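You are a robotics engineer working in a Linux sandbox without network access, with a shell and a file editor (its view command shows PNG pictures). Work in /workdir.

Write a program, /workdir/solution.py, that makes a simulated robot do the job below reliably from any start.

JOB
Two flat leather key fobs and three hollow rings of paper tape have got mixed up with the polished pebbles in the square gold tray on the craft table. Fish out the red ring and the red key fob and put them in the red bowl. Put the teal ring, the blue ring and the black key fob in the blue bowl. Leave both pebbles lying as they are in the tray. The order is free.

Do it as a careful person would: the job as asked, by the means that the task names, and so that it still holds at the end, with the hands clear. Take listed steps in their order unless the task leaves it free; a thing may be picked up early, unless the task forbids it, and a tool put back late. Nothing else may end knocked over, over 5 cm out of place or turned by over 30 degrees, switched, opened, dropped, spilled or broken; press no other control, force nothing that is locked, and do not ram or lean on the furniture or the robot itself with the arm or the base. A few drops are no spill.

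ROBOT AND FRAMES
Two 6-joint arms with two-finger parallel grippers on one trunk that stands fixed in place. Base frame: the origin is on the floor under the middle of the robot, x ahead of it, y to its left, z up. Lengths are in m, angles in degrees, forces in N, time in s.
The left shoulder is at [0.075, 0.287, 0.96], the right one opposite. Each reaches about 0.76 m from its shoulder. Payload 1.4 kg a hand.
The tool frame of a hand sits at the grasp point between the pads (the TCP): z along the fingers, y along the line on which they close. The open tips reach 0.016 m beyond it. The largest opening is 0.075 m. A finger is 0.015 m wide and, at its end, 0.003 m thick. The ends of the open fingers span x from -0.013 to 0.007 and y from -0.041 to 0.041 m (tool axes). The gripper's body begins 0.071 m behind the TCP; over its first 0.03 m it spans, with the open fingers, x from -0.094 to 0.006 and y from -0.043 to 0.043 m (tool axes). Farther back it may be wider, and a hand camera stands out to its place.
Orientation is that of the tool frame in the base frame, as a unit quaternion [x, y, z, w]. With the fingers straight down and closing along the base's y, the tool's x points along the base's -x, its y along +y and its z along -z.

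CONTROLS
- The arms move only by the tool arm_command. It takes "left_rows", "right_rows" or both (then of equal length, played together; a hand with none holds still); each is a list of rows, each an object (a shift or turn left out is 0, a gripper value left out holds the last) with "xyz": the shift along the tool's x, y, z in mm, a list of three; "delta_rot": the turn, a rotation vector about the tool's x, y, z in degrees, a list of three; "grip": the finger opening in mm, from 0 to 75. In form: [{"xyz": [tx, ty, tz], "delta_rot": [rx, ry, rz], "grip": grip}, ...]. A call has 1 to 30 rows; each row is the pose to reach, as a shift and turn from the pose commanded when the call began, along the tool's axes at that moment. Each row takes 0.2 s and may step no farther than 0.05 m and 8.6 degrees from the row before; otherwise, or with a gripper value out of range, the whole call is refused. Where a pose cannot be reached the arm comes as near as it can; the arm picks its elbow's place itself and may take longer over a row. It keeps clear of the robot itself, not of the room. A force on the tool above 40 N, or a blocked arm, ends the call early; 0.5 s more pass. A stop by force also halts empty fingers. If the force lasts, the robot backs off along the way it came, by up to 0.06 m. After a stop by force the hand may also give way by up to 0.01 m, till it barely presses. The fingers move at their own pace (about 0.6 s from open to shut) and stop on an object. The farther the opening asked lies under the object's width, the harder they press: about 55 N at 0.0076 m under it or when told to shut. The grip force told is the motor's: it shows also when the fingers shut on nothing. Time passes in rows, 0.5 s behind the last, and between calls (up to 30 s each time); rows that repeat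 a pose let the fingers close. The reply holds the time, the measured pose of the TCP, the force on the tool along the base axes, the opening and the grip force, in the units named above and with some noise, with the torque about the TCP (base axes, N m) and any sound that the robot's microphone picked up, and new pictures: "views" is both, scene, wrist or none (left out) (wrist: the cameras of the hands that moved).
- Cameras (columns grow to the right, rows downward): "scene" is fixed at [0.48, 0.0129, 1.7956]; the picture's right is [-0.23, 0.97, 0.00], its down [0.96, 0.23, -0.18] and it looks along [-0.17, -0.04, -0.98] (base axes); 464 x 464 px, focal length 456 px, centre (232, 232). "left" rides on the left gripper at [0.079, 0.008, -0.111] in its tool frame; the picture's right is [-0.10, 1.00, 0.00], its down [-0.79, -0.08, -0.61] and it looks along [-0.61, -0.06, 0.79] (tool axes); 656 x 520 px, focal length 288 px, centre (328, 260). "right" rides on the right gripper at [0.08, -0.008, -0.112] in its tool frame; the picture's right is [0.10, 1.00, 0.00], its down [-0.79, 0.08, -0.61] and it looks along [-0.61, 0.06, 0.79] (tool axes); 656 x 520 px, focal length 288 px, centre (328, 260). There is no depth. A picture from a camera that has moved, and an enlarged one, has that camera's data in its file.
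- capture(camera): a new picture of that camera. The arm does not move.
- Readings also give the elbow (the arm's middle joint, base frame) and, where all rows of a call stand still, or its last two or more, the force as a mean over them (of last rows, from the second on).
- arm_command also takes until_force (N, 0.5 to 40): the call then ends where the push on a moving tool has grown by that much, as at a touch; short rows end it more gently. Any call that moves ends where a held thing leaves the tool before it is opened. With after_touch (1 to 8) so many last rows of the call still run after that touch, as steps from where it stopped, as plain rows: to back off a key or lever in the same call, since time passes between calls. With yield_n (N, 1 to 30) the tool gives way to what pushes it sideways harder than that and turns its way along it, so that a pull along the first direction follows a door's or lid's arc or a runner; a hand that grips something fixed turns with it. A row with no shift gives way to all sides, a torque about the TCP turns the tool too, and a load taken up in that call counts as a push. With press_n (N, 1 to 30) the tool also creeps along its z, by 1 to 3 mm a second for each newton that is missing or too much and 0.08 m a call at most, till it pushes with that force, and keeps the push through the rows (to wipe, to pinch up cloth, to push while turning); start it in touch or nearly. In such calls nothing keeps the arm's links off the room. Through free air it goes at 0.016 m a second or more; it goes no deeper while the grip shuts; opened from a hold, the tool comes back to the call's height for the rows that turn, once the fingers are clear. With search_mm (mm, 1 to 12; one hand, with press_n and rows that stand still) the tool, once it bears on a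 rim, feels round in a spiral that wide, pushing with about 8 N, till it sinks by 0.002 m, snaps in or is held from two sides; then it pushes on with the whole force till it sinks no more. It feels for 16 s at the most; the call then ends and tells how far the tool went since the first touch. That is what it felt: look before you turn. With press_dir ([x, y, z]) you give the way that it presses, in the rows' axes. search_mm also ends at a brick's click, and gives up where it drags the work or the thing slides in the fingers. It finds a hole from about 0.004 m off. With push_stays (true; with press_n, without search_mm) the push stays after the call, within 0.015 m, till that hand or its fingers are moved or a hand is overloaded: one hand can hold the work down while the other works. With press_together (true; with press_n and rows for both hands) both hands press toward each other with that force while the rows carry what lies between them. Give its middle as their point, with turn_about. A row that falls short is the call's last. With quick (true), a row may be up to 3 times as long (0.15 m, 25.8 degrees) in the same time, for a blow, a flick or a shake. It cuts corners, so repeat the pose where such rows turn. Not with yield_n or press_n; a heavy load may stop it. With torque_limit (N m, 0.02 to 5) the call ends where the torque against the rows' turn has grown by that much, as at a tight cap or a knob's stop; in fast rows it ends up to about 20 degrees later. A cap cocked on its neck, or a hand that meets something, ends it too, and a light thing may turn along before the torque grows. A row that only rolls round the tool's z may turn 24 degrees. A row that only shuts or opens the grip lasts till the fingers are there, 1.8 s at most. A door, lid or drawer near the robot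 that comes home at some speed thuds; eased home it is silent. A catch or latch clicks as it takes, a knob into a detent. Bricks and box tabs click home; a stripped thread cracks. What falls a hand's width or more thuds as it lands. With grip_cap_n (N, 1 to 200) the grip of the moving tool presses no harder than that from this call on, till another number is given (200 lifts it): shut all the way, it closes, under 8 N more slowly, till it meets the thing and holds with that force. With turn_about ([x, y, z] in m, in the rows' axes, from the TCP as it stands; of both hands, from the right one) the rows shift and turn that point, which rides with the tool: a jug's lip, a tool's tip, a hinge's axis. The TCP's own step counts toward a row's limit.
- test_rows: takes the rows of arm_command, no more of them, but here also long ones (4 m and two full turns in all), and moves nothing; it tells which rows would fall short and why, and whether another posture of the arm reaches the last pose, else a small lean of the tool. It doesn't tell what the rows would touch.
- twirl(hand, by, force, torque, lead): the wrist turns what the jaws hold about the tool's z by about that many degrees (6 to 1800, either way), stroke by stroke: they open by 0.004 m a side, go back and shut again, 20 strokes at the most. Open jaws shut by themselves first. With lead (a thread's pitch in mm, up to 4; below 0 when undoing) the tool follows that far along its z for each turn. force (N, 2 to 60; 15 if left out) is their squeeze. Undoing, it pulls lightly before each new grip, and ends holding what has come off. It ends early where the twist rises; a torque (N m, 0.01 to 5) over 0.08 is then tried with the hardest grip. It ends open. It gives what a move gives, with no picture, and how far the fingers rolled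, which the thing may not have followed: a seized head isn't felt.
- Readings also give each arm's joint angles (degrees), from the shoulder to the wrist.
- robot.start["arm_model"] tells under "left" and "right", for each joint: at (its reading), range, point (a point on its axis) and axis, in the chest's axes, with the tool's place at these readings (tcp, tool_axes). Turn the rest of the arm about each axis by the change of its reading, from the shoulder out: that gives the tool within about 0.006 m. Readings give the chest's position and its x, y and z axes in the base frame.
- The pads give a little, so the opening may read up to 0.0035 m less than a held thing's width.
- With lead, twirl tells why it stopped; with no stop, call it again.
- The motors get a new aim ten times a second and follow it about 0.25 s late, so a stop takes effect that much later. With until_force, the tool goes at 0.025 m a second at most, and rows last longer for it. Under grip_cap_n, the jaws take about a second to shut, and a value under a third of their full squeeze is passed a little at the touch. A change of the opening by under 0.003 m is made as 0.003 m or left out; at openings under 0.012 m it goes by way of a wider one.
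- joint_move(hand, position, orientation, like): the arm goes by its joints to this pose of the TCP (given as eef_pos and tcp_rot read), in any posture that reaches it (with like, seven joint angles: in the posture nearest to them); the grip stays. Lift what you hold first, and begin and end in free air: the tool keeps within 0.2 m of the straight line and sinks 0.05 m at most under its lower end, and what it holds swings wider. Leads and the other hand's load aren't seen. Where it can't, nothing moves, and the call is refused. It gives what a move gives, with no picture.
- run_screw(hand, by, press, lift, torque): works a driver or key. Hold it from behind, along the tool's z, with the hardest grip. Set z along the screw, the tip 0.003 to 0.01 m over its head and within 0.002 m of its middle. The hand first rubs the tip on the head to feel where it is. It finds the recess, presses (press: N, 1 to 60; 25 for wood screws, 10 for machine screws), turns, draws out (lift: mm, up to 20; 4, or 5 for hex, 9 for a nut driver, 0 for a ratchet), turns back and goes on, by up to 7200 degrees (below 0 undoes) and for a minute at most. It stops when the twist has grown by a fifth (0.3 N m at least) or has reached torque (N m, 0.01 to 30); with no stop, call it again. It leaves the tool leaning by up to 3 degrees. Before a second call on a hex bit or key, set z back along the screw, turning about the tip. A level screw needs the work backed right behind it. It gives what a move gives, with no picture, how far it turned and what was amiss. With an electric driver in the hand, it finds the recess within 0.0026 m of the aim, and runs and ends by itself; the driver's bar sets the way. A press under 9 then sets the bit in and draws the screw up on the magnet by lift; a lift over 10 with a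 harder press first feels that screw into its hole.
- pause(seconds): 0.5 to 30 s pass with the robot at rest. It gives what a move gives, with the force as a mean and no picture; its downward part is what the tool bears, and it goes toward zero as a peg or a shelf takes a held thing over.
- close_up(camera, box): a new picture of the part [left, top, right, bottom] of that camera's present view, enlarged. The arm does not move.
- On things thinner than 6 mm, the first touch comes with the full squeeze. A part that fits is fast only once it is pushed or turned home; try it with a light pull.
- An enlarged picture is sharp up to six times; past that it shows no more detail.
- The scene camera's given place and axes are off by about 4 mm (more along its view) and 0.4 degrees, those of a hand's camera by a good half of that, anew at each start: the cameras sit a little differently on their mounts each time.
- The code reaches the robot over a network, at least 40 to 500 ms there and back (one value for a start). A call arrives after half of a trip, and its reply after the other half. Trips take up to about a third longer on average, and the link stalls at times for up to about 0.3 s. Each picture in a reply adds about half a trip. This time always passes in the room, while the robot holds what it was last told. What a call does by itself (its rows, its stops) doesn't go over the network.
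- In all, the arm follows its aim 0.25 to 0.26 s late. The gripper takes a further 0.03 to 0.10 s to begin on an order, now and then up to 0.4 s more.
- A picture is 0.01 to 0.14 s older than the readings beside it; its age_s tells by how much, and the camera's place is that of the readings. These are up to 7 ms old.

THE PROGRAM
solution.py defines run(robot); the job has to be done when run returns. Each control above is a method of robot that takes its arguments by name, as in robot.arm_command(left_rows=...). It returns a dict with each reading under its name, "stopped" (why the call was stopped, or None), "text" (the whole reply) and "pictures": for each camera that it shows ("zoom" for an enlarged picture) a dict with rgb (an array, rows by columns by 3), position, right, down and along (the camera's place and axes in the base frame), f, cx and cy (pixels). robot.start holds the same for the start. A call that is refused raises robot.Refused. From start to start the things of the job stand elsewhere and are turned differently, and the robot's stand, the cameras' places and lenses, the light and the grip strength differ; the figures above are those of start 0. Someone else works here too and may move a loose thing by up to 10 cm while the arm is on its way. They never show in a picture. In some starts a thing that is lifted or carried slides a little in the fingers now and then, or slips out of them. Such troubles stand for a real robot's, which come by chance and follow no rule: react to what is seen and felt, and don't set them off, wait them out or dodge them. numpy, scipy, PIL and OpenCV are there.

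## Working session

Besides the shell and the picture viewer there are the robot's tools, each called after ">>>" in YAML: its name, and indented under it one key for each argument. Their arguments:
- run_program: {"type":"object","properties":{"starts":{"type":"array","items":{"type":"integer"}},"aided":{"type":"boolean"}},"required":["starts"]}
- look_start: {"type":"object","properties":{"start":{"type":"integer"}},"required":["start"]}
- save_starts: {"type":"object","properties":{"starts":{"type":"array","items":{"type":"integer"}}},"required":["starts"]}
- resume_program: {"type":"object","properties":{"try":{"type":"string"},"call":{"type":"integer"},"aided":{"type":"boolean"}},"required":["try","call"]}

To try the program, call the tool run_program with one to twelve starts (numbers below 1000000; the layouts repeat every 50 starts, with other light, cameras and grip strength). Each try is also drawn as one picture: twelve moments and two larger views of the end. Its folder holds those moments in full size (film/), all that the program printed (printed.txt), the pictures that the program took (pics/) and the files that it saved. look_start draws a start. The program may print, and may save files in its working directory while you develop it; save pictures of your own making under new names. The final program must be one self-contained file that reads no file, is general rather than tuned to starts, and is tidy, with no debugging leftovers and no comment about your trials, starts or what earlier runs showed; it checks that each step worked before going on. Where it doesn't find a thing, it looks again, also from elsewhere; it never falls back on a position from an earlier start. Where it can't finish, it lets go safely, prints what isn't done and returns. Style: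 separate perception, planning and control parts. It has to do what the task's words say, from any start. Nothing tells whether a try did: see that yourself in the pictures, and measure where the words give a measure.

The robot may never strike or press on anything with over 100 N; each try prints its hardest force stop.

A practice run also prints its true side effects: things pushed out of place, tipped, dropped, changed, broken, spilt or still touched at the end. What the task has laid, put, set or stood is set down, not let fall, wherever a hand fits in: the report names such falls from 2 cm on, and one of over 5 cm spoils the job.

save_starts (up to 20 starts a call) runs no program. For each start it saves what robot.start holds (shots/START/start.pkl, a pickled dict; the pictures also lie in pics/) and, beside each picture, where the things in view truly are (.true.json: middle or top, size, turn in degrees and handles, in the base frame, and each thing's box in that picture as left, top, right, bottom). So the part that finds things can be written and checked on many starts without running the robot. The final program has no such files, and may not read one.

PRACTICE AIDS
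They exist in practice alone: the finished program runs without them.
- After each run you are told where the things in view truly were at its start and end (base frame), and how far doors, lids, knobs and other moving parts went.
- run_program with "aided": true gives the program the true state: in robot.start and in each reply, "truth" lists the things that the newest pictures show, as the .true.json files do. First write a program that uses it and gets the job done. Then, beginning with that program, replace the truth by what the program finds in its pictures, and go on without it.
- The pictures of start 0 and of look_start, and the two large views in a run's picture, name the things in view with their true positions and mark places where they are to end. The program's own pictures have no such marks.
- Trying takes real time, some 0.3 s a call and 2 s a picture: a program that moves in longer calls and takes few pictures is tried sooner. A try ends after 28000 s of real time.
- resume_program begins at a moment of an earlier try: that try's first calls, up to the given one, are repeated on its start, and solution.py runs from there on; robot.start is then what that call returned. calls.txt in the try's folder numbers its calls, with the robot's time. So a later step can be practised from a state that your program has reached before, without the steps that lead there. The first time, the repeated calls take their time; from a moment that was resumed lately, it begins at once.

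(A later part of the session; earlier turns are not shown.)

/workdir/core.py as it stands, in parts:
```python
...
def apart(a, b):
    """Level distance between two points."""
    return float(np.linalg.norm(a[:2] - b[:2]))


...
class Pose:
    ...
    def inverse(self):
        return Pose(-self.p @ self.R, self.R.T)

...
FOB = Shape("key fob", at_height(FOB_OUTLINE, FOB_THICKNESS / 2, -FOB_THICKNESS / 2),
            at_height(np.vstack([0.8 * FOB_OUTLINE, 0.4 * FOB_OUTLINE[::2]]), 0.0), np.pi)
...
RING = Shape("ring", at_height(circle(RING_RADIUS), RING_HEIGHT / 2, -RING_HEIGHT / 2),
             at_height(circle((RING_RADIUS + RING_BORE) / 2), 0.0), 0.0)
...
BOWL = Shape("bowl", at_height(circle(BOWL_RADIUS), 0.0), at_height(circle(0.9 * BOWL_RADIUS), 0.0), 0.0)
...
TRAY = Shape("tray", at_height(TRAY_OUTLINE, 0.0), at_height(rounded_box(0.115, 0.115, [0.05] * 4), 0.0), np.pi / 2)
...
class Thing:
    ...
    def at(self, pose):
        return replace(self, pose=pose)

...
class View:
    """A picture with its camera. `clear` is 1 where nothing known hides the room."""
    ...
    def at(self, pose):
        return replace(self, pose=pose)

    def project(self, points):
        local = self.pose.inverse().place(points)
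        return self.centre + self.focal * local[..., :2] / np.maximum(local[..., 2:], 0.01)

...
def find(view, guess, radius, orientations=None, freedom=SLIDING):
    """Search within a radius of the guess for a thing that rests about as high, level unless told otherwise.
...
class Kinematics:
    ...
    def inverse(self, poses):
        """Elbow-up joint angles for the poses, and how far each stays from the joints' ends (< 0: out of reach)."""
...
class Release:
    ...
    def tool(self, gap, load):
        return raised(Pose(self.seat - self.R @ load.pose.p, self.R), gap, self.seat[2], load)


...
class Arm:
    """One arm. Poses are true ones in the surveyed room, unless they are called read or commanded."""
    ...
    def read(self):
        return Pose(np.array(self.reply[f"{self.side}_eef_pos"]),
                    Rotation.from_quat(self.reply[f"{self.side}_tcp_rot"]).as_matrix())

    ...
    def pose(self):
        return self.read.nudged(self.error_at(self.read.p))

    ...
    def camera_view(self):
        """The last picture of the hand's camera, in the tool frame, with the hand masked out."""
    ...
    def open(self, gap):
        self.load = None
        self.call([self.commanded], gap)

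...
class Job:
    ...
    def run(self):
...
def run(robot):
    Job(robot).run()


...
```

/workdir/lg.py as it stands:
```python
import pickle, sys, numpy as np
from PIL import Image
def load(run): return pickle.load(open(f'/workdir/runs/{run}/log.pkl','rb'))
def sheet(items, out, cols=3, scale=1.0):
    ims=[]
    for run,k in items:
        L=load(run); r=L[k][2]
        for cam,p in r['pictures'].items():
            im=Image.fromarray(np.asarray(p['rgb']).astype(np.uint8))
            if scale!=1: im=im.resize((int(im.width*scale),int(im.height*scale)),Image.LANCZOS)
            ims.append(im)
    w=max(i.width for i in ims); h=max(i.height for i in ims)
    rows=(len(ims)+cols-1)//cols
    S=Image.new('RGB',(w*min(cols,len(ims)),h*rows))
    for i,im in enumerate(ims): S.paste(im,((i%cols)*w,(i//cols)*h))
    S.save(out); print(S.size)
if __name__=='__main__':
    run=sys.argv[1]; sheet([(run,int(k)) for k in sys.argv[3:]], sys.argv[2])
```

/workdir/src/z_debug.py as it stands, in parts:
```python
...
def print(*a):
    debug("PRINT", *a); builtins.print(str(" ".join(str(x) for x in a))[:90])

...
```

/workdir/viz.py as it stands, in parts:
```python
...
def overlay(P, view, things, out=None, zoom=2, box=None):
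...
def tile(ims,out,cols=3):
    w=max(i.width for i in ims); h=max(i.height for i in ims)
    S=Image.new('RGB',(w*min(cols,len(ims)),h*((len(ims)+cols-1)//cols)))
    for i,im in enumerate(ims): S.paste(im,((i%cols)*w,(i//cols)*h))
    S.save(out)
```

```bash
cd /workdir && grep -v '^      ' runs/005_start0/debug.txt | cut -c1-190 | grep -v -e 'gold tray' -e pebbles; grep -v '^      ' runs/005_start2/debug.txt | cut -c1-190 | grep -v '^  [a-z]'
```

```text
  red bowl 1.00 [ 0.3547 -0.2908  0.8405]
  blue bowl 1.00 [0.4886 0.2397 0.8405]
  red ring 1.00 [ 0.4703 -0.0534  0.812 ] tilt 0
  teal ring 1.00 [0.4701 0.0512 0.812 ] tilt 0
  blue ring 0.99 [ 0.3557 -0.0038  0.812 ] tilt 0
  red key fob 1.00 [ 0.4003 -0.0689  0.8058] tilt 0
  black key fob 1.00 [0.4001 0.0609 0.8058] tilt 0
TASK red key fob 1
    plan right direct True lean 6 closing [-1.   -0.01] width 0.040 gap 0.058 cost 0.4 of 0.4
    seen 1.00 [ 4.6  9.3 -1. ] tilt 0
    error [-1.  -9.4 -1.8] [0.6 1.8 3.4] support [1.   0.96 0.   0.88 1.  ] sight [1.  1.  0.  0.6 1. ] tilt 1 moved [ 0.6 -0.  -0.9] mount 0.94
    plan right direct True lean 6 closing [-1.   -0.01] width 0.040 gap 0.058 cost 0.4 of 0.4
    seen 1.00 [-0.3  1.3 -0.3] tilt 0
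    error [ -1.  -10.   -1.4] [-0.2  1.8  3.3] support [1.   0.98 0.   0.78 0.96] sight [1.  0.7 0.  0.4 0.4] tilt 1 moved [-0.3  0.2  0.1] mount 0.94
    gap 0.0391 force 10.4 at [ 1.1 -0.1 -0. ]
    release cost 0.0 lean 6 closing [-0.17  0.98] seat [  0.    0.  -35.5]
    in hand 0.57 [ 0.1 -0.1 -1.2  0.1 -4.7 -0.1] gap 0.0391
    bowl 0.98 [ 4.2 -6.4 -1.4]
    error [-6.  -4.1  0.5] [1.5 0.3 3.3] support [1.] sight [0.7] tilt 0 moved [-0.  0. -0.] mount 0.94
    released at [ 0.3546 -0.2909  0.8065] bottom 0.8045 gap 0.0391
  red bowl 1.00 [ 0.3547 -0.2908  0.8405]
  blue bowl 1.00 [0.4886 0.2397 0.8405]
  red ring 1.00 [ 0.4704 -0.0534  0.812 ] tilt 0
  teal ring 1.00 [0.4702 0.0512 0.812 ] tilt 0
  blue ring 1.00 [ 0.3558 -0.0038  0.812 ] tilt 0
  red key fob 1.00 [ 0.3543 -0.2918  0.8068] tilt 0
  black key fob 1.00 [0.4002 0.0609 0.8058] tilt 0
TASK red ring 1
    plan right direct True lean 15 closing [-0.5   0.87] width 0.044 gap 0.062 cost 0.0 of 0.2
    seen 0.94 [3.  0.4 0.5] tilt 0
    error [ -5.1 -11.7  -2.5] [0.1 1.2 3.3] support [0.94 0.97 0.95 1.  ] sight [1.  0.8 0.8 1. ] tilt 1 moved [-0.4 -1.2 -0.2] mount 1.00
    plan right direct True lean 15 closing [-0.5   0.87] width 0.044 gap 0.062 cost 0.0 of 0.2
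    seen 0.98 [ 0.3 -1.2 -0.3] tilt 0
    error [ -5.6 -11.   -1.9] [-0.   1.2  3.4] support [0.98 0.99 0.9  1.  ] sight [1.  0.5 0.6 1. ] tilt 1 moved [-0.2 -0.4  0.2] mount 1.00
    gap 0.0422 force 6.7 at [ 1.6  2.1 -0. ]
    release cost 0.4 lean 15 closing [-0.17  0.98] seat [  0.   0. -32.]
    in hand 0.50 [ 1.3 -0.   0.6  0.7  0.6 -0.2] gap 0.0407
    bowl 1.00 [0.1 0.3 0.5]
    error [-6.2 -4.2 -0. ] [1.2 0.1 3.4] support [1.] sight [0.7] tilt 0 moved [-0. -0.  0.] mount 1.00
    released at [ 0.3547 -0.291   0.8178] bottom 0.8096 gap 0.0407
  red bowl 1.00 [ 0.3547 -0.2908  0.8405]
  blue bowl 1.00 [0.4886 0.2397 0.8405]
  red ring 0.92 [ 0.3544 -0.2936  0.813 ] tilt 0
  teal ring 1.00 [0.4702 0.0512 0.812 ] tilt 0
  blue ring 1.00 [ 0.3558 -0.0038  0.812 ] tilt 0
  red key fob 1.00 [ 0.3543 -0.2919  0.8068] tilt 0
  black key fob 1.00 [0.4002 0.0609 0.8058] tilt 0
TASK black key fob 1
    plan left direct True lean 6 closing [1. 0.] width 0.040 gap 0.058 cost 0.4 of 0.4
    seen 1.00 [ 3.3 -1.1 -0.6] tilt 0
    error [-3.6 -0.8 -1.7] [ 0.6 -0.5 -0.1] support [1.   0.97 0.99] sight [1.  1.  0.5] tilt 1 moved [ 0.3 -0.9 -2. ] mount 0.90
    plan left direct True lean 6 closing [1. 0.] width 0.040 gap 0.058 cost 0.4 of 0.4
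    seen 1.00 [ 0.1 -0.3 -0. ] tilt 0
    error [-3.8 -1.  -2.5] [ 0.4 -0.5 -0.1] support [1.   0.99 0.83] sight [1.  0.9 0.3] tilt 1 moved [-0.  -0.3 -0.1] mount 0.90
    gap 0.0395 force 7.0 at [-2.4  0.5  2.1]
    release cost 0.0 lean 6 closing [0.17 0.98] seat [  0.    0.  -35.5]
    in hand 0.81 [ 0.7  0.   0.1 -0.7  0.2  0.2] gap 0.0395
    bowl 0.96 [ 2.5  3.5 -3.2]
    error [-6.2 -4.   0.7] [ 0.  -0.3 -0.3] support [0.98] sight [0.7] tilt 0 moved [-0. -0.  0.] mount 0.90
    released at [0.4903 0.2401 0.8068] bottom 0.8049 gap 0.0395
  red bowl 1.00 [ 0.3547 -0.2908  0.8405]
  blue bowl 1.00 [0.4886 0.2395 0.8405]
  red ring 0.92 [ 0.3544 -0.2936  0.813 ] tilt 0
  teal ring 1.00 [0.4703 0.0512 0.812 ] tilt 0
  blue ring 0.97 [ 0.3558 -0.0038  0.812 ] tilt 0
  red key fob 0.98 [ 0.3543 -0.2919  0.8068] tilt 0
  black key fob 1.00 [0.4896 0.2411 0.8068] tilt 0
TASK teal ring 1
    plan left direct True lean 24 closing [0.5  0.87] width 0.044 gap 0.062 cost 0.9 of 1.4
    seen 0.96 [ 1.1 -0.6  0.2] tilt 0
    error [-4.6 -0.8 -2.8] [ 0.6  0.  -0. ] support [0.98 0.98] sight [1.  0.9] tilt 0 moved [-0.1 -0.2 -0.5] mount 1.00
    plan left direct True lean 24 closing [0.5  0.87] width 0.044 gap 0.062 cost 0.9 of 1.4
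    seen 0.99 [-0.4 -0.5 -0.6] tilt 0
    error [-3.8 -0.5 -2.2] [ 0.8  0.1 -0.2] support [0.99 0.99] sight [1.  0.6] tilt 1 moved [0.1 0.1 0.3] mount 1.00
    gap 0.0418 force 12.1 at [ 0.   0.7 -0.5]
    release cost 0.4 lean 24 closing [0.17 0.98] seat [ 24.3  -3.4 -32. ]
    in hand 0.75 [-0.8 -0.   0.6  0.2  0.5 -0. ] gap 0.0418
    bowl 0.94 [ 1.1 -0.7  0.6]
    error [-7.2 -3.4  0.1] [ 0.1 -0.1 -0.4] support [0.92] sight [0.8] tilt 0 moved [ 0. -0. -0.] mount 1.00
    released at [0.5132 0.2354 0.8166] bottom 0.8084 gap 0.0418
  red bowl 1.00 [ 0.3547 -0.2908  0.8405]
  blue bowl 1.00 [0.4885 0.2395 0.8405]
  red ring 0.89 [ 0.3544 -0.2936  0.813 ] tilt 0
  teal ring 0.84 [0.5137 0.2369 0.813 ] tilt 0
  blue ring 0.97 [ 0.3558 -0.0038  0.812 ] tilt 0
  red key fob 0.98 [ 0.3543 -0.2919  0.8068] tilt 0
  black key fob 0.78 [0.4896 0.2411 0.8068] tilt 0
TASK blue ring 1
    plan left direct True lean 9 closing [0.77 0.64] width 0.044 gap 0.062 cost 0.6 of 1.5
    seen 0.95 [-1.  -1.2  0.5] tilt 0
    error [-3.   0.  -2.6] [ 0.5 -0.6 -0.1] support [0.95] sight [1.] tilt 1 moved [ 0. -0. -0.] mount 1.00
    plan left direct True lean 9 closing [0.77 0.64] width 0.044 gap 0.062 cost 0.6 of 1.6
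    seen 0.96 [-0.6 -0.3  0.2] tilt 0
    error [-2.4  0.4 -2.6] [ 0.6 -0.6 -0.1] support [0.96] sight [1.] tilt 0 moved [ 0. -0. -0.] mount 1.00
    gap 0.0433 force 7.2 at [ 0.2 -1.   2.3]
    release cost 1.5 lean 9 closing [0. 1.] seat [-24.4   2.5 -32. ]
    in hand 0.50 [-0.5  0.   4.4 -0.9 10.8  0.4] gap 0.0433
    bowl 0.91 [0.4 0.1 0.8]
    error [-6.7 -4.1  1.1] [-0.5  0.5  0.1] support [0.81] sight [0.8] tilt 0 moved [ 0.  0. -0.] mount 1.00
    released at [0.4636 0.2416 0.8173] bottom 0.8092 gap 0.0433
  red bowl 1.00 [ 0.3547 -0.2908  0.8405]
  blue bowl 1.00 [0.4884 0.2396 0.8405]
  red ring 0.92 [ 0.3544 -0.2936  0.813 ] tilt 0
  teal ring 0.83 [0.5135 0.237  0.813 ] tilt 0
  blue ring 0.85 [0.4632 0.2443 0.813 ] tilt 0
  red key fob 0.98 [ 0.3543 -0.2919  0.8068] tilt 0
  black key fob 0.36 [ 0.257  -0.1344  0.8018] tilt 0
PRINT Done: all five things were set down and seen in their bowls.
cpu 43.757168617000005
TASK red key fob 1
    plan right direct True lean 6 closing [-1.   -0.01] width 0.040 gap 0.058 cost 0.6 of 0.6
    seen 1.00 [4.4 1.5 1.9] tilt 0
    error [-1.5  0.8 -0.6] [-2.3  1.5  1.6] support [1.   0.92 0.   0.9  1.  ] sight [1.  1.  0.  0.5 1. ] tilt 1 moved [ 0.5 -0.3 -1.1] mount 1.00
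    plan right direct True lean 6 closing [-1.   -0.01] width 0.040 gap 0.058 cost 0.6 of 0.6
    seen 1.00 [ 0.7 -1.3  0.9] tilt 0
    error [-2.8  3.1 -1.2] [-3.3  1.3  1.5] support [1.   0.98 0.   0.73 0.98] sight [1.  0.9 0.  0.3 0.4] tilt 1 moved [-0.4  0.4  0.2] mount 1.00
    gap 0.0395 force 6.4 at [ 0.7 -0.   1.1]
    release cost 0.0 lean 6 closing [0.17 0.98] seat [  0.    0.  -35.5]
    in hand 0.44 [-0.   0.1 -1.2  0.3  3.5 -0.2] gap 0.0395
    bowl 1.00 [ 1.1 -8.   0. ]
    error [-4.1 10.4 -1.4] [-1.   2.3  1.6] support [1.] sight [0.8] tilt 0 moved [-0.  0.  0.] mount 1.00
    released at [ 0.5067 -0.3547  0.8068] bottom 0.8050 gap 0.0396
TASK red ring 1
    plan right direct True lean 21 closing [-0.34  0.94] width 0.044 gap 0.062 cost 0.6 of 0.7
    seen 0.97 [ 2.3 -1.2  3.1] tilt 0
    error [-4.9  1.8 -4.3] [-2.2  1.7  0.8] support [0.96 0.99 0.71 1.  ] sight [1.  1.  0.3 1. ] tilt 1 moved [-0.  -1.  -0.2] mount 1.00
    plan right direct True lean 21 closing [-0.34  0.94] width 0.044 gap 0.062 cost 0.9 of 1.0
    seen 0.97 [-0.4  0.7  0.5] tilt 0
    error [-5.   0.7 -4.5] [-2.2  1.7  0.4] support [0.97 0.99 0.73 1.  ] sight [1.  0.8 0.3 0.8] tilt 1 moved [-0.4 -0.4  0.2] mount 1.00
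    gap 0.0406 force 6.2 at [ 1.1 -0.1 -2. ]
    release cost 0.3 lean 20 closing [0.17 0.98] seat [  0.   0. -32.]
    in hand 0.53 [ 0.5  0.  -2.8  0.2  1.9 -0.1] gap 0.0406
    bowl 0.91 [ 0.5 -0.2  1.8]
    error [-4.5 10.8 -3.2] [-1.2  2.3  1.5] support [0.91] sight [0.7] tilt 0 moved [-0. -0.  0.] mount 1.00
    released at [ 0.5061 -0.3545  0.8162] bottom 0.8078 gap 0.0406
TASK black key fob 1
    plan left direct True lean 21 closing [1.   0.01] width 0.040 gap 0.058 cost 2.2 of 2.2
    seen 1.00 [ 0.7 -6.9 -6.3] tilt 0
    error [-4.9  5.7  3.9] [-0.1 -2.4 -0.3] support [1.   0.97 0.95] sight [1.  1.  0.7] tilt 1 moved [-0.2 -1.1 -1.8] mount 0.94
    plan left direct True lean 27 closing [1.   0.01] width 0.040 gap 0.058 cost 3.1 of 3.2
    seen 0.92 [0.6 4.8 3.2] tilt 0
    error [-5.7  4.5  2. ] [-0.9 -2.7 -0.1] support [0.91 0.98 0.9 ] sight [1.  1.  0.4] tilt 2 moved [-0.2  0.4 -0.7] mount 0.94
    gap 0.0395 force 6.7 at [-0.8  1.2 -0.9]
    release cost 0.0 lean 28 closing [0.17 0.98] seat [  0.    0.  -35.5]
    in hand 0.85 [-1.4 -0.2 -2.3 -0.8  1.1  0. ] gap 0.0395
    bowl 0.94 [ 2.7 -0.1 -1.2]
    error [-7.8  5.9  5.5] [ 0.4 -2.2  0. ] support [0.98] sight [0.8] tilt 0 moved [ 0.  0. -0.] mount 0.94
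    released at [0.5    0.2492 0.8073] bottom 0.8051 gap 0.0395
TASK teal ring 1
    plan left direct True lean 36 closing [0.77 0.64] width 0.044 gap 0.062 cost 2.2 of 2.6
    seen 0.97 [ 1.1 -4.4 -1.6] tilt 0
    error [-6.1  9.2  3. ] [-0.5 -2.2  0.1] support [0.98 0.99] sight [1. 1.] tilt 1 moved [ 0.7 -0.2 -1.6] mount 1.00
    plan left direct True lean 36 closing [0.77 0.64] width 0.044 gap 0.062 cost 2.4 of 2.8
    seen 0.94 [-0.5  0.5  0.3] tilt 0
    error [-5.9  9.1  3.6] [-0.4 -2.4  0.1] support [0.95 1.  ] sight [1.  0.8] tilt 0 moved [0.  0.1 0.7] mount 1.00
    gap 0.0433 force 6.9 at [-1.9  1.3  0.7]
    release cost 1.3 lean 30 closing [0.17 0.98] seat [ 24.3  -2.8 -32. ]
    in hand 0.69 [-1.  -0.   0.1  0.3  0.1 -0.2] gap 0.0433
    bowl 0.91 [ 0.2 -0.6 -0. ]
    error [-8.1  6.5  5.5] [ 0.4 -2.3  0. ] support [0.91] sight [0.9] tilt 0 moved [-0.  0. -0.] mount 1.00
    released at [0.5236 0.2466 0.8182] bottom 0.8078 gap 0.0433
TASK blue ring 1
    plan left direct True lean 21 closing [0.64 0.77] width 0.044 gap 0.062 cost 0.6 of 3.8
    seen 0.96 [ 2.1 -0.4  0.2] tilt 0
    error [-7.9  4.9  2.5] [-1.  -2.4 -0. ] support [0.97] sight [1.] tilt 1 moved [ 0. -0. -0.] mount 1.00
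    plan left direct True lean 21 closing [0.64 0.77] width 0.044 gap 0.062 cost 0.6 of 3.9
    seen 0.97 [-0.3  1.6  0.6] tilt 0
    error [-7.8  3.4  2.2] [-1.  -2.3 -0. ] support [0.97] sight [1.] tilt 0 moved [ 0. -0. -0.] mount 1.00
    gap 0.0434 force 5.7 at [ 0.2 -0.2 -0.9]
    release cost 2.9 lean 15 closing [0. 1.] seat [-24.5   1.3 -32. ]
    in hand 0.63 [-1.4 -0.1  3.2 -0.3  5.5  0.2] gap 0.0434
    bowl 0.94 [-0.9  0.3  1.8]
    error [-6.9  5.8  3.6] [ 0.2 -2.2 -0. ] support [0.94] sight [0.8] tilt 0 moved [ 0.  0. -0.] mount 1.00
    released at [0.4749 0.2507 0.8203] bottom 0.8081 gap 0.0434
PRINT Done: all five things were set down and seen in their bowls.
cpu 41.387671799
```

View /workdir/view/a.png

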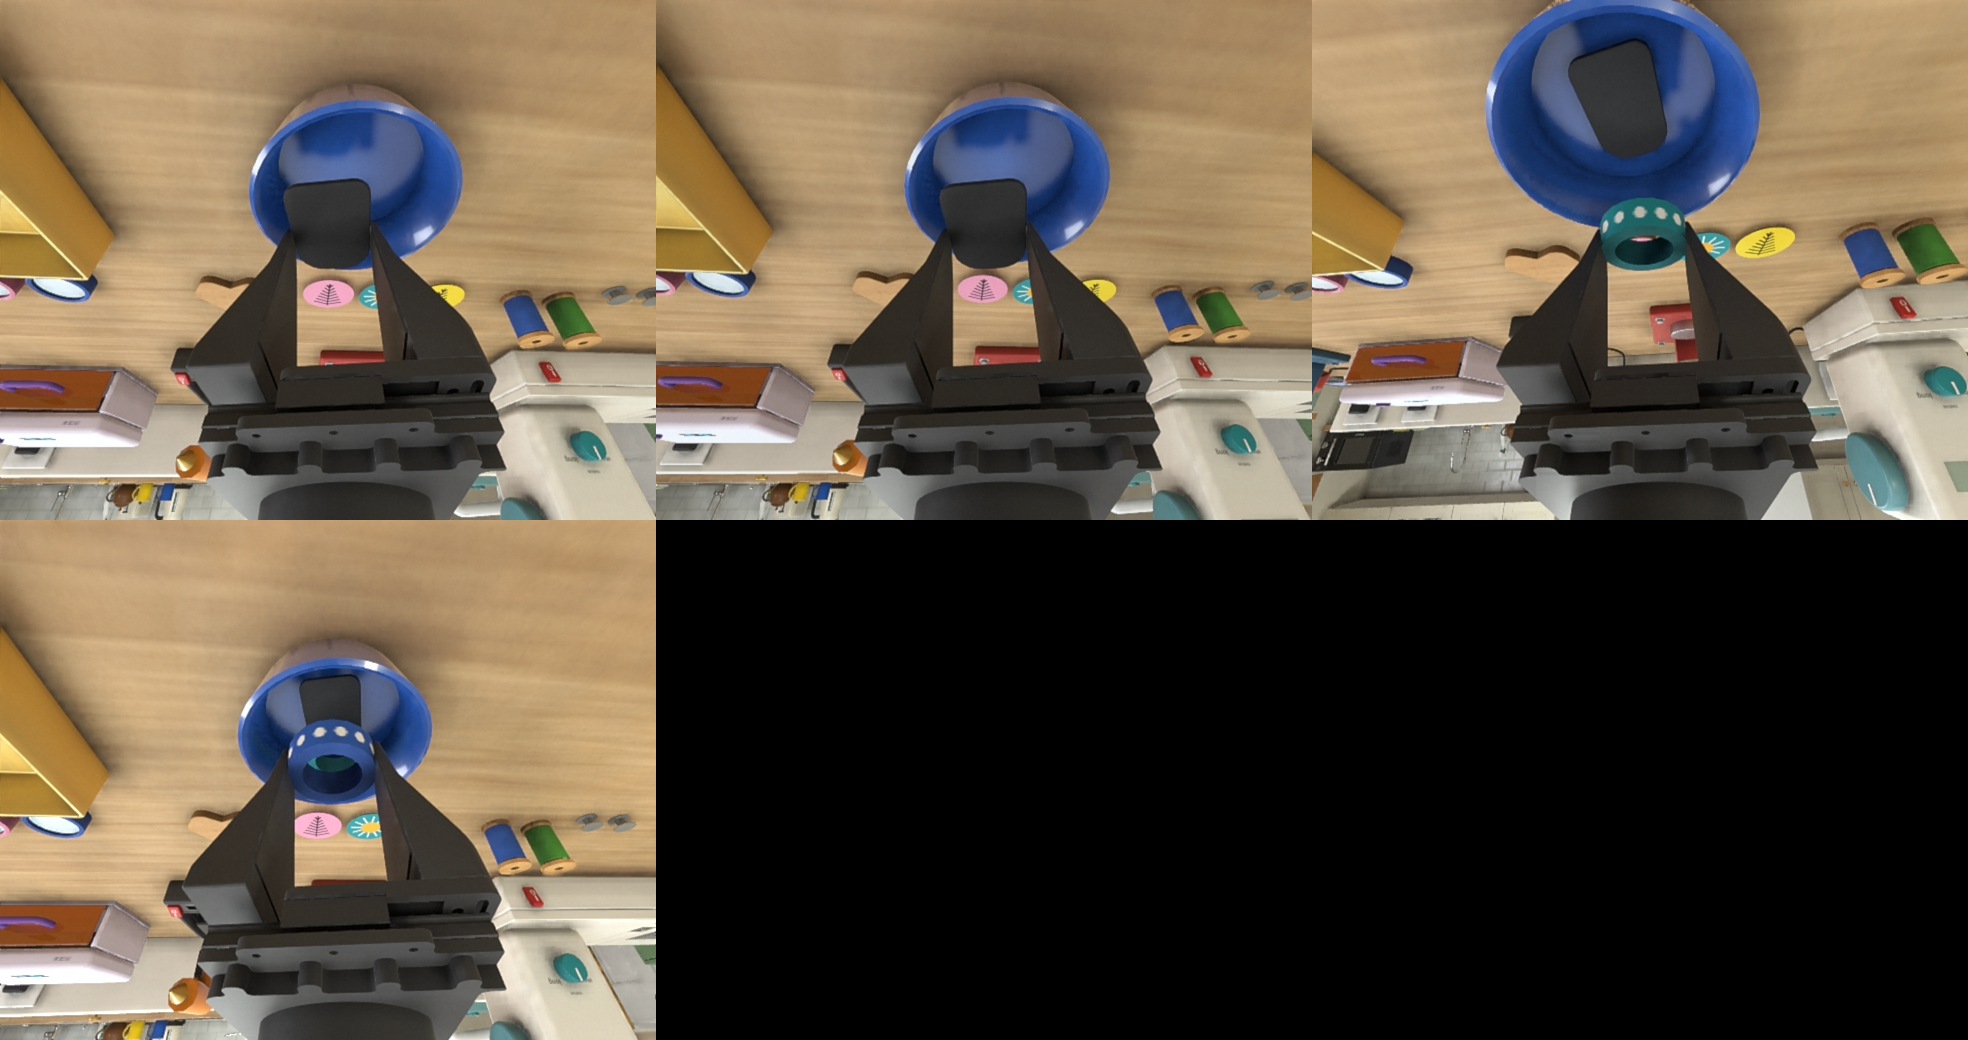

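```bash
cd /workdir && ls runs/005_start19 runs/005_start19/* | head -40; cp core.py old/core_005.py; cat > replay.py <<'EOF'
# replays a logged run with the code that made it, and collects the hand-camera cases
import sys, pickle, importlib.util, numpy as np
from lg import load
def module(path):
    spec=importlib.util.spec_from_file_location('m',path); m=importlib.util.module_from_spec(spec); sys.modules['m']=m; spec.loader.exec_module(m); return m
class Done(BaseException): pass
class Fake:
    Refused=KeyError
    def __init__(s,L): s.L=L; s.start=L[0][2]; s.k=0
    def __getattr__(s,name):
        def call(**kw):
            s.k+=1
            if s.k>=len(s.L) or s.L[s.k][0]!=name: raise Done()
            return s.L[s.k][2]
        return call
def plain(t): return None if t is None else (t.shape.name,t.colour,t.pose.p,t.pose.R)
def collect(run,path):
    P=module(path); P.debug=lambda *a:None; L=load(run); F=Fake(L); cases=[]
    look=P.Arm.look
    job=P.Job(F)
    def hook(arm):
        before=arm.load
        v=look(arm)
        sc=job.scene
        cases.append(dict(run=run,k=F.k,side=arm.side,gap=arm.gap,read=(arm.read.p,arm.read.R),tool=(arm.pose.p,arm.pose.R),pose=(v.pose.p,v.pose.R),focal=v.focal,centre=v.centre,
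            clear=v.clear.astype(np.uint8),rgb=v.rgb.astype(np.uint8),bare=arm.camera_view().clear.astype(np.uint8),load_before=plain(before),load=plain(arm.load),bowls=[plain(b) for b in sc.bowls.values()],items=[plain(b) for b in sc.items.values()],tray=plain(sc.tray),first=not arm.sightings))
        return v
    P.Arm.look=hook
    try: job.run()
    except Done: print('diverged at',F.k,'of',len(L))
    pickle.dump(cases,open(f'/workdir/runs/{run}/cases.pkl','wb')); print(run,len(cases))
if __name__=='__main__':
    collect(sys.argv[1],sys.argv[2])
EOF
nproc; for r in 0 2 19; do OMP_NUM_THREADS=1 python3 replay.py 005_start$r old/core_005.py 2>&1 | tail -2 & done; wait
```

```text
runs/005_start19/calls.txt
runs/005_start19/debug.txt
runs/005_start19/film.png
runs/005_start19/log.pkl
runs/005_start19/printed.txt
runs/005_start19/solution.py

runs/005_start19:
calls.txt
debug.txt
film
film.png
log.pkl
pics
printed.txt
solution.py

runs/005_start19/film:
00_0s.png
01_19s.png
02_42s.png
03_59s.png
04_75s.png
05_101s.png
06_124s.png
07_157s.png
08_186s.png
09_214s.png
10_260s.png
11_302s.png

runs/005_start19/pics:
000_left.json
000_left.png
000_right.json
000_right.png
000_scene.json
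000_scene.png
004_scene.json
004_scene.png
2
Done: all five things were set down and seen in their bowls.
005_start2 15
Done: all five things were set down and seen in their bowls.
005_start0 15
Done: all five things were set down and seen in their bowls.
005_start19 17
```

```bash
cd /workdir && cat > cases.py <<'EOF'
import pickle, numpy as np, core as P
from core import *
np.set_printoptions(suppress=True, linewidth=220, precision=3)
SH={s.name:s for s in (FOB,RING,BOWL,TRAY)}
def thing(t): return None if t is None else Thing(SH[t[0]],t[1],Pose(t[2],t[3]))
class C: pass
def cases(*runs):
    for run in runs:
        for d in pickle.load(open(f'/workdir/runs/{run}/cases.pkl','rb')):
            c=C(); c.__dict__.update(d)
            c.view=View(d['rgb'].astype(np.float32),Pose(*d['pose']),d['focal'],d['centre'],d['clear'].astype(np.float32))
            c.tool=Pose(*d['tool']); c.read=Pose(*d['read'])
            c.hand=replace(c.view,pose=c.tool.inverse()@c.view.pose,clear=d['bare'].astype(np.float32))
            c.load=thing(d['load']); c.load_before=thing(d['load_before']); c.bowls=[thing(b) for b in d['bowls']]; c.items=[thing(b) for b in d['items']]; c.tray=thing(d['tray'])
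            yield c
EOF
cat > t8.py <<'EOF'
from cases import *; from viz import *
ims=[]
for c in cases('005_start19','005_start0'):
    if c.load is None: continue
    bowl=min(c.bowls,key=lambda b:apart(b.pose.p,c.tool.p))
    q,seen=find(c.view,bowl,0.12)
    print(c.run,c.k,q,(seen.pose.p-bowl.pose.p)*1e3)
    m=c.view.project(seen.pose.p); 
    ims.append(overlay(P,c.view,[seen,c.load.at(c.tool@c.load.pose)],box=(m[0]-150,max(m[1]-110,0),m[0]+150,max(m[1]-110,0)+280)))
tile(ims[:9],'view/a.png')
EOF
python3 t8.py
```

```text
005_start19 28 0.7916666666666666 [ 5.436 -2.338 -2.045]
005_start19 68 0.8723404255319149 [-0.007 -0.3   -1.133]
005_start19 105 0.375 [-0.546 12.959  0.401]
005_start19 112 0.9148936170212766 [ 5.433 13.499  3.75 ]
005_start19 144 0.9787234042553191 [-5.686 -0.038  2.348]
005_start19 179 0.9 [-0.053  0.054 -4.032]
005_start0 24 0.9782608695652174 [ 4.234 -6.414 -1.434]
005_start0 53 1.0 [0.098 0.254 0.463]
005_start0 93 0.9574468085106383 [ 2.479  3.459 -3.158]
005_start0 123 0.9444444444444444 [ 1.08  -0.701  0.572]
005_start0 155 0.9148936170212766 [0.441 0.073 0.762]
```

View /workdir/view/a.png

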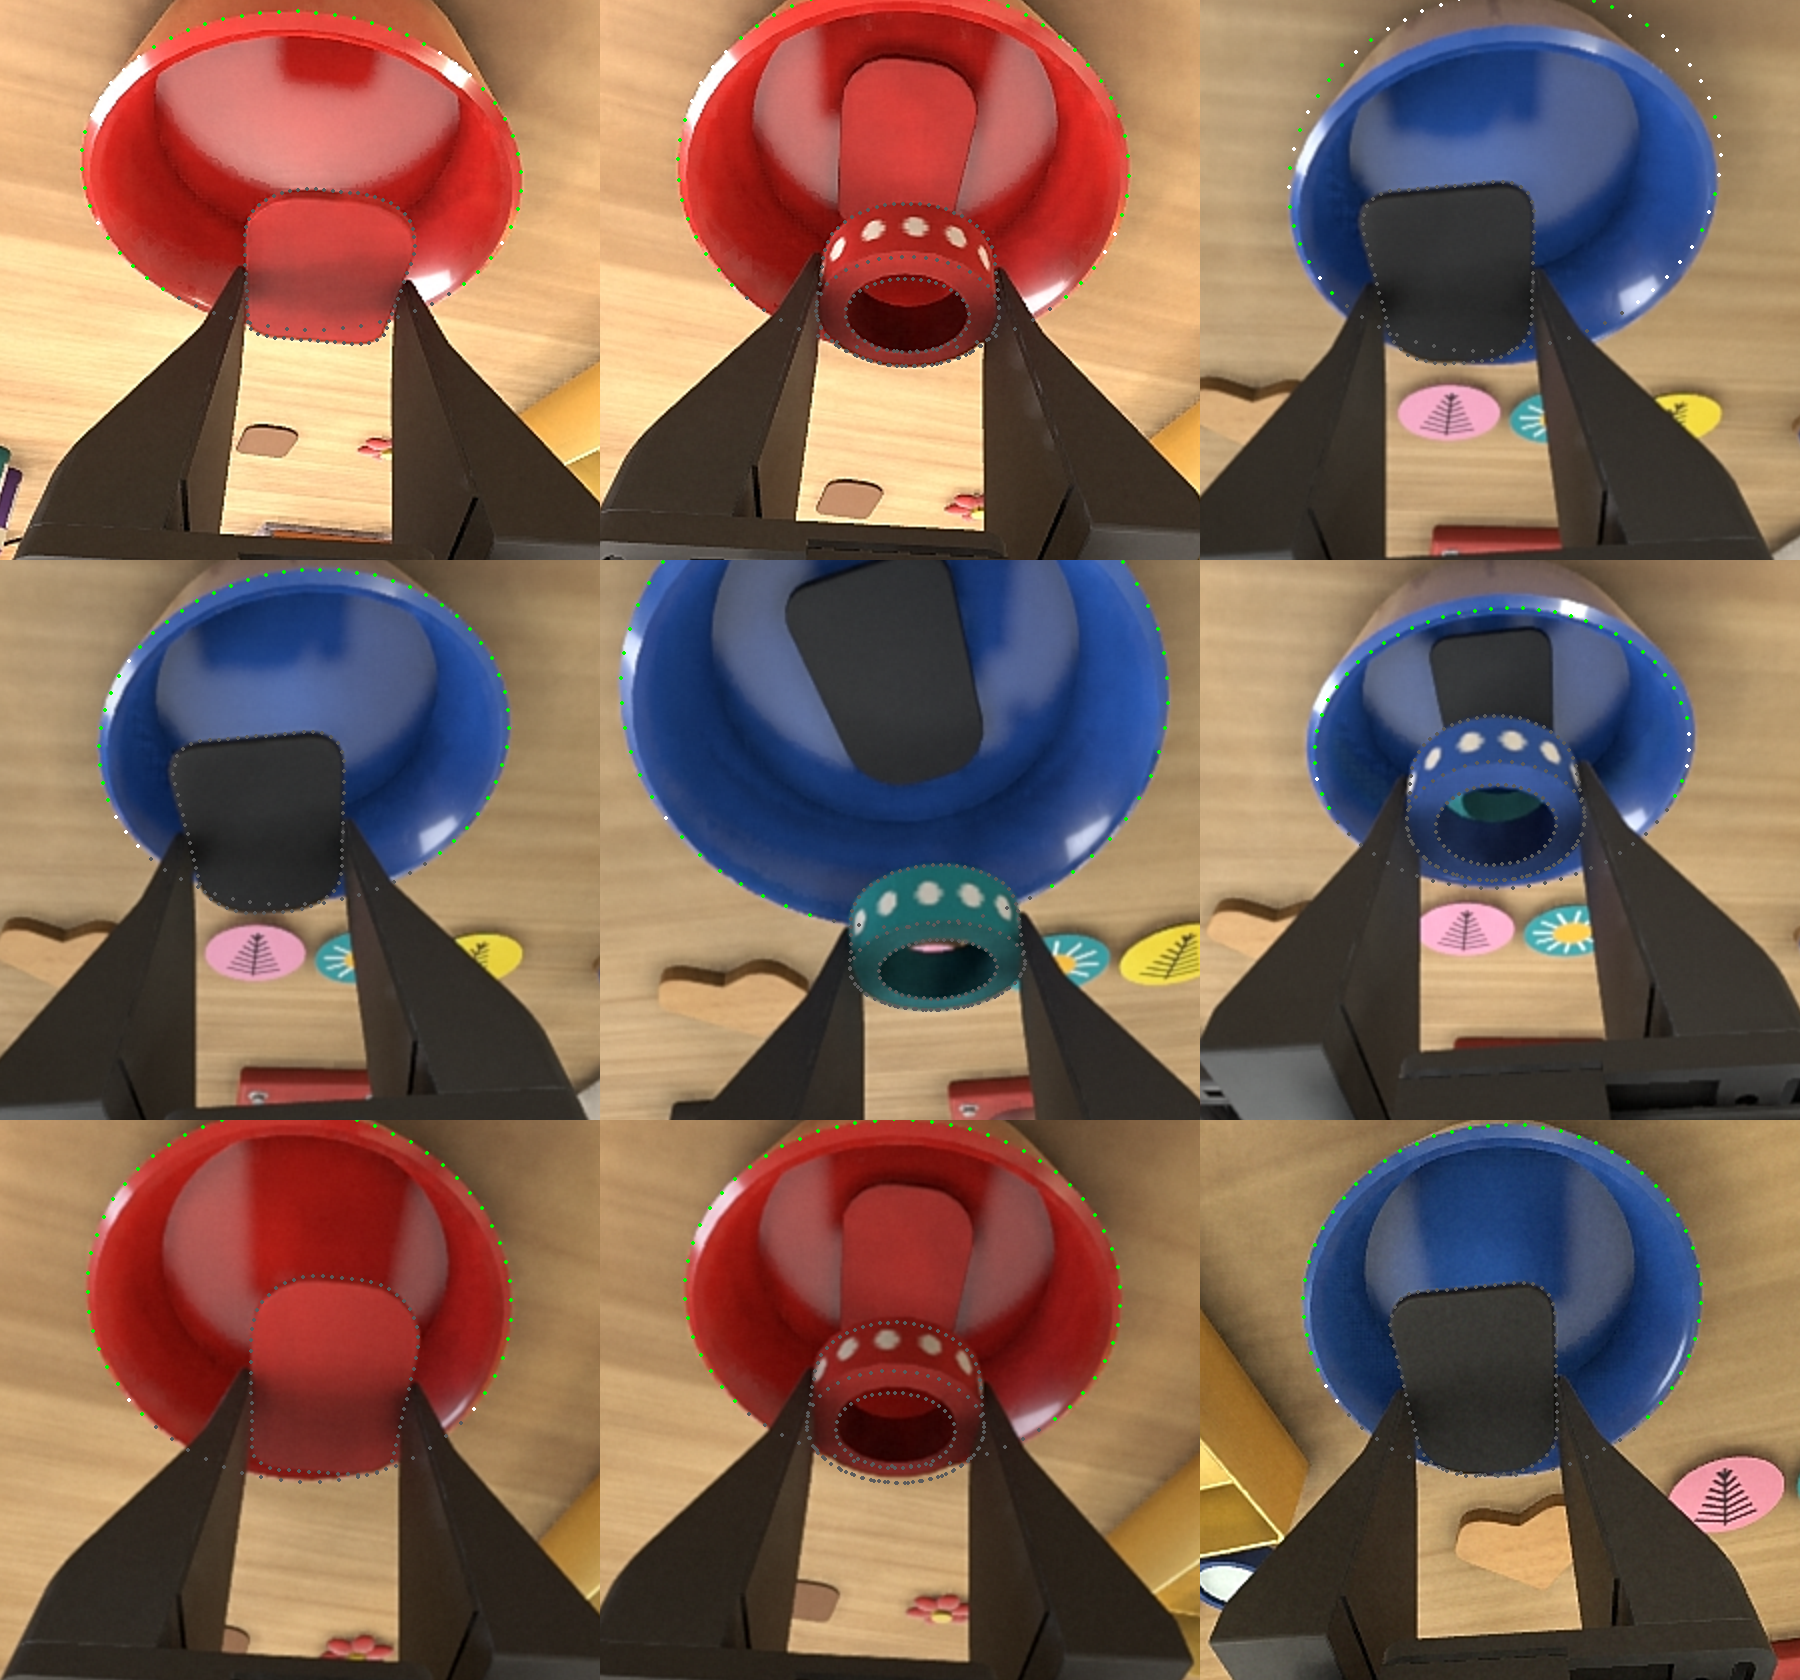

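```bash
cd /workdir && cat > t9.py <<'EOF'
from cases import *; from viz import *
ims=[]
for c in cases('005_start19','005_start0','005_start2'):
    if c.load is None: continue
    bowl=min(c.bowls,key=lambda b:apart(b.pose.p,c.tool.p))
    m=c.view.project(bowl.pose.p); r,g,b=c.view.rgb.transpose(2,0,1)
    box=(m[0]-150,max(m[1]-130,0),m[0]+150,max(m[1]-130,0)+260)
    if c.k in (28,179,53,93) or c.run=='005_start2':
        ims.append(Image.fromarray(np.clip(128+2*(g-b),0,255).astype(np.uint8)).convert('RGB').crop(box))
        ims.append(Image.fromarray(np.clip(255*(g+5)/(r+5)*0.8,0,255).astype(np.uint8)).convert('RGB').crop(box))
        ims.append(Image.fromarray(c.rgb).crop(box))
tile(ims,'view/a.png',6)
EOF
python3 t9.py
```

```text
(no output)
```

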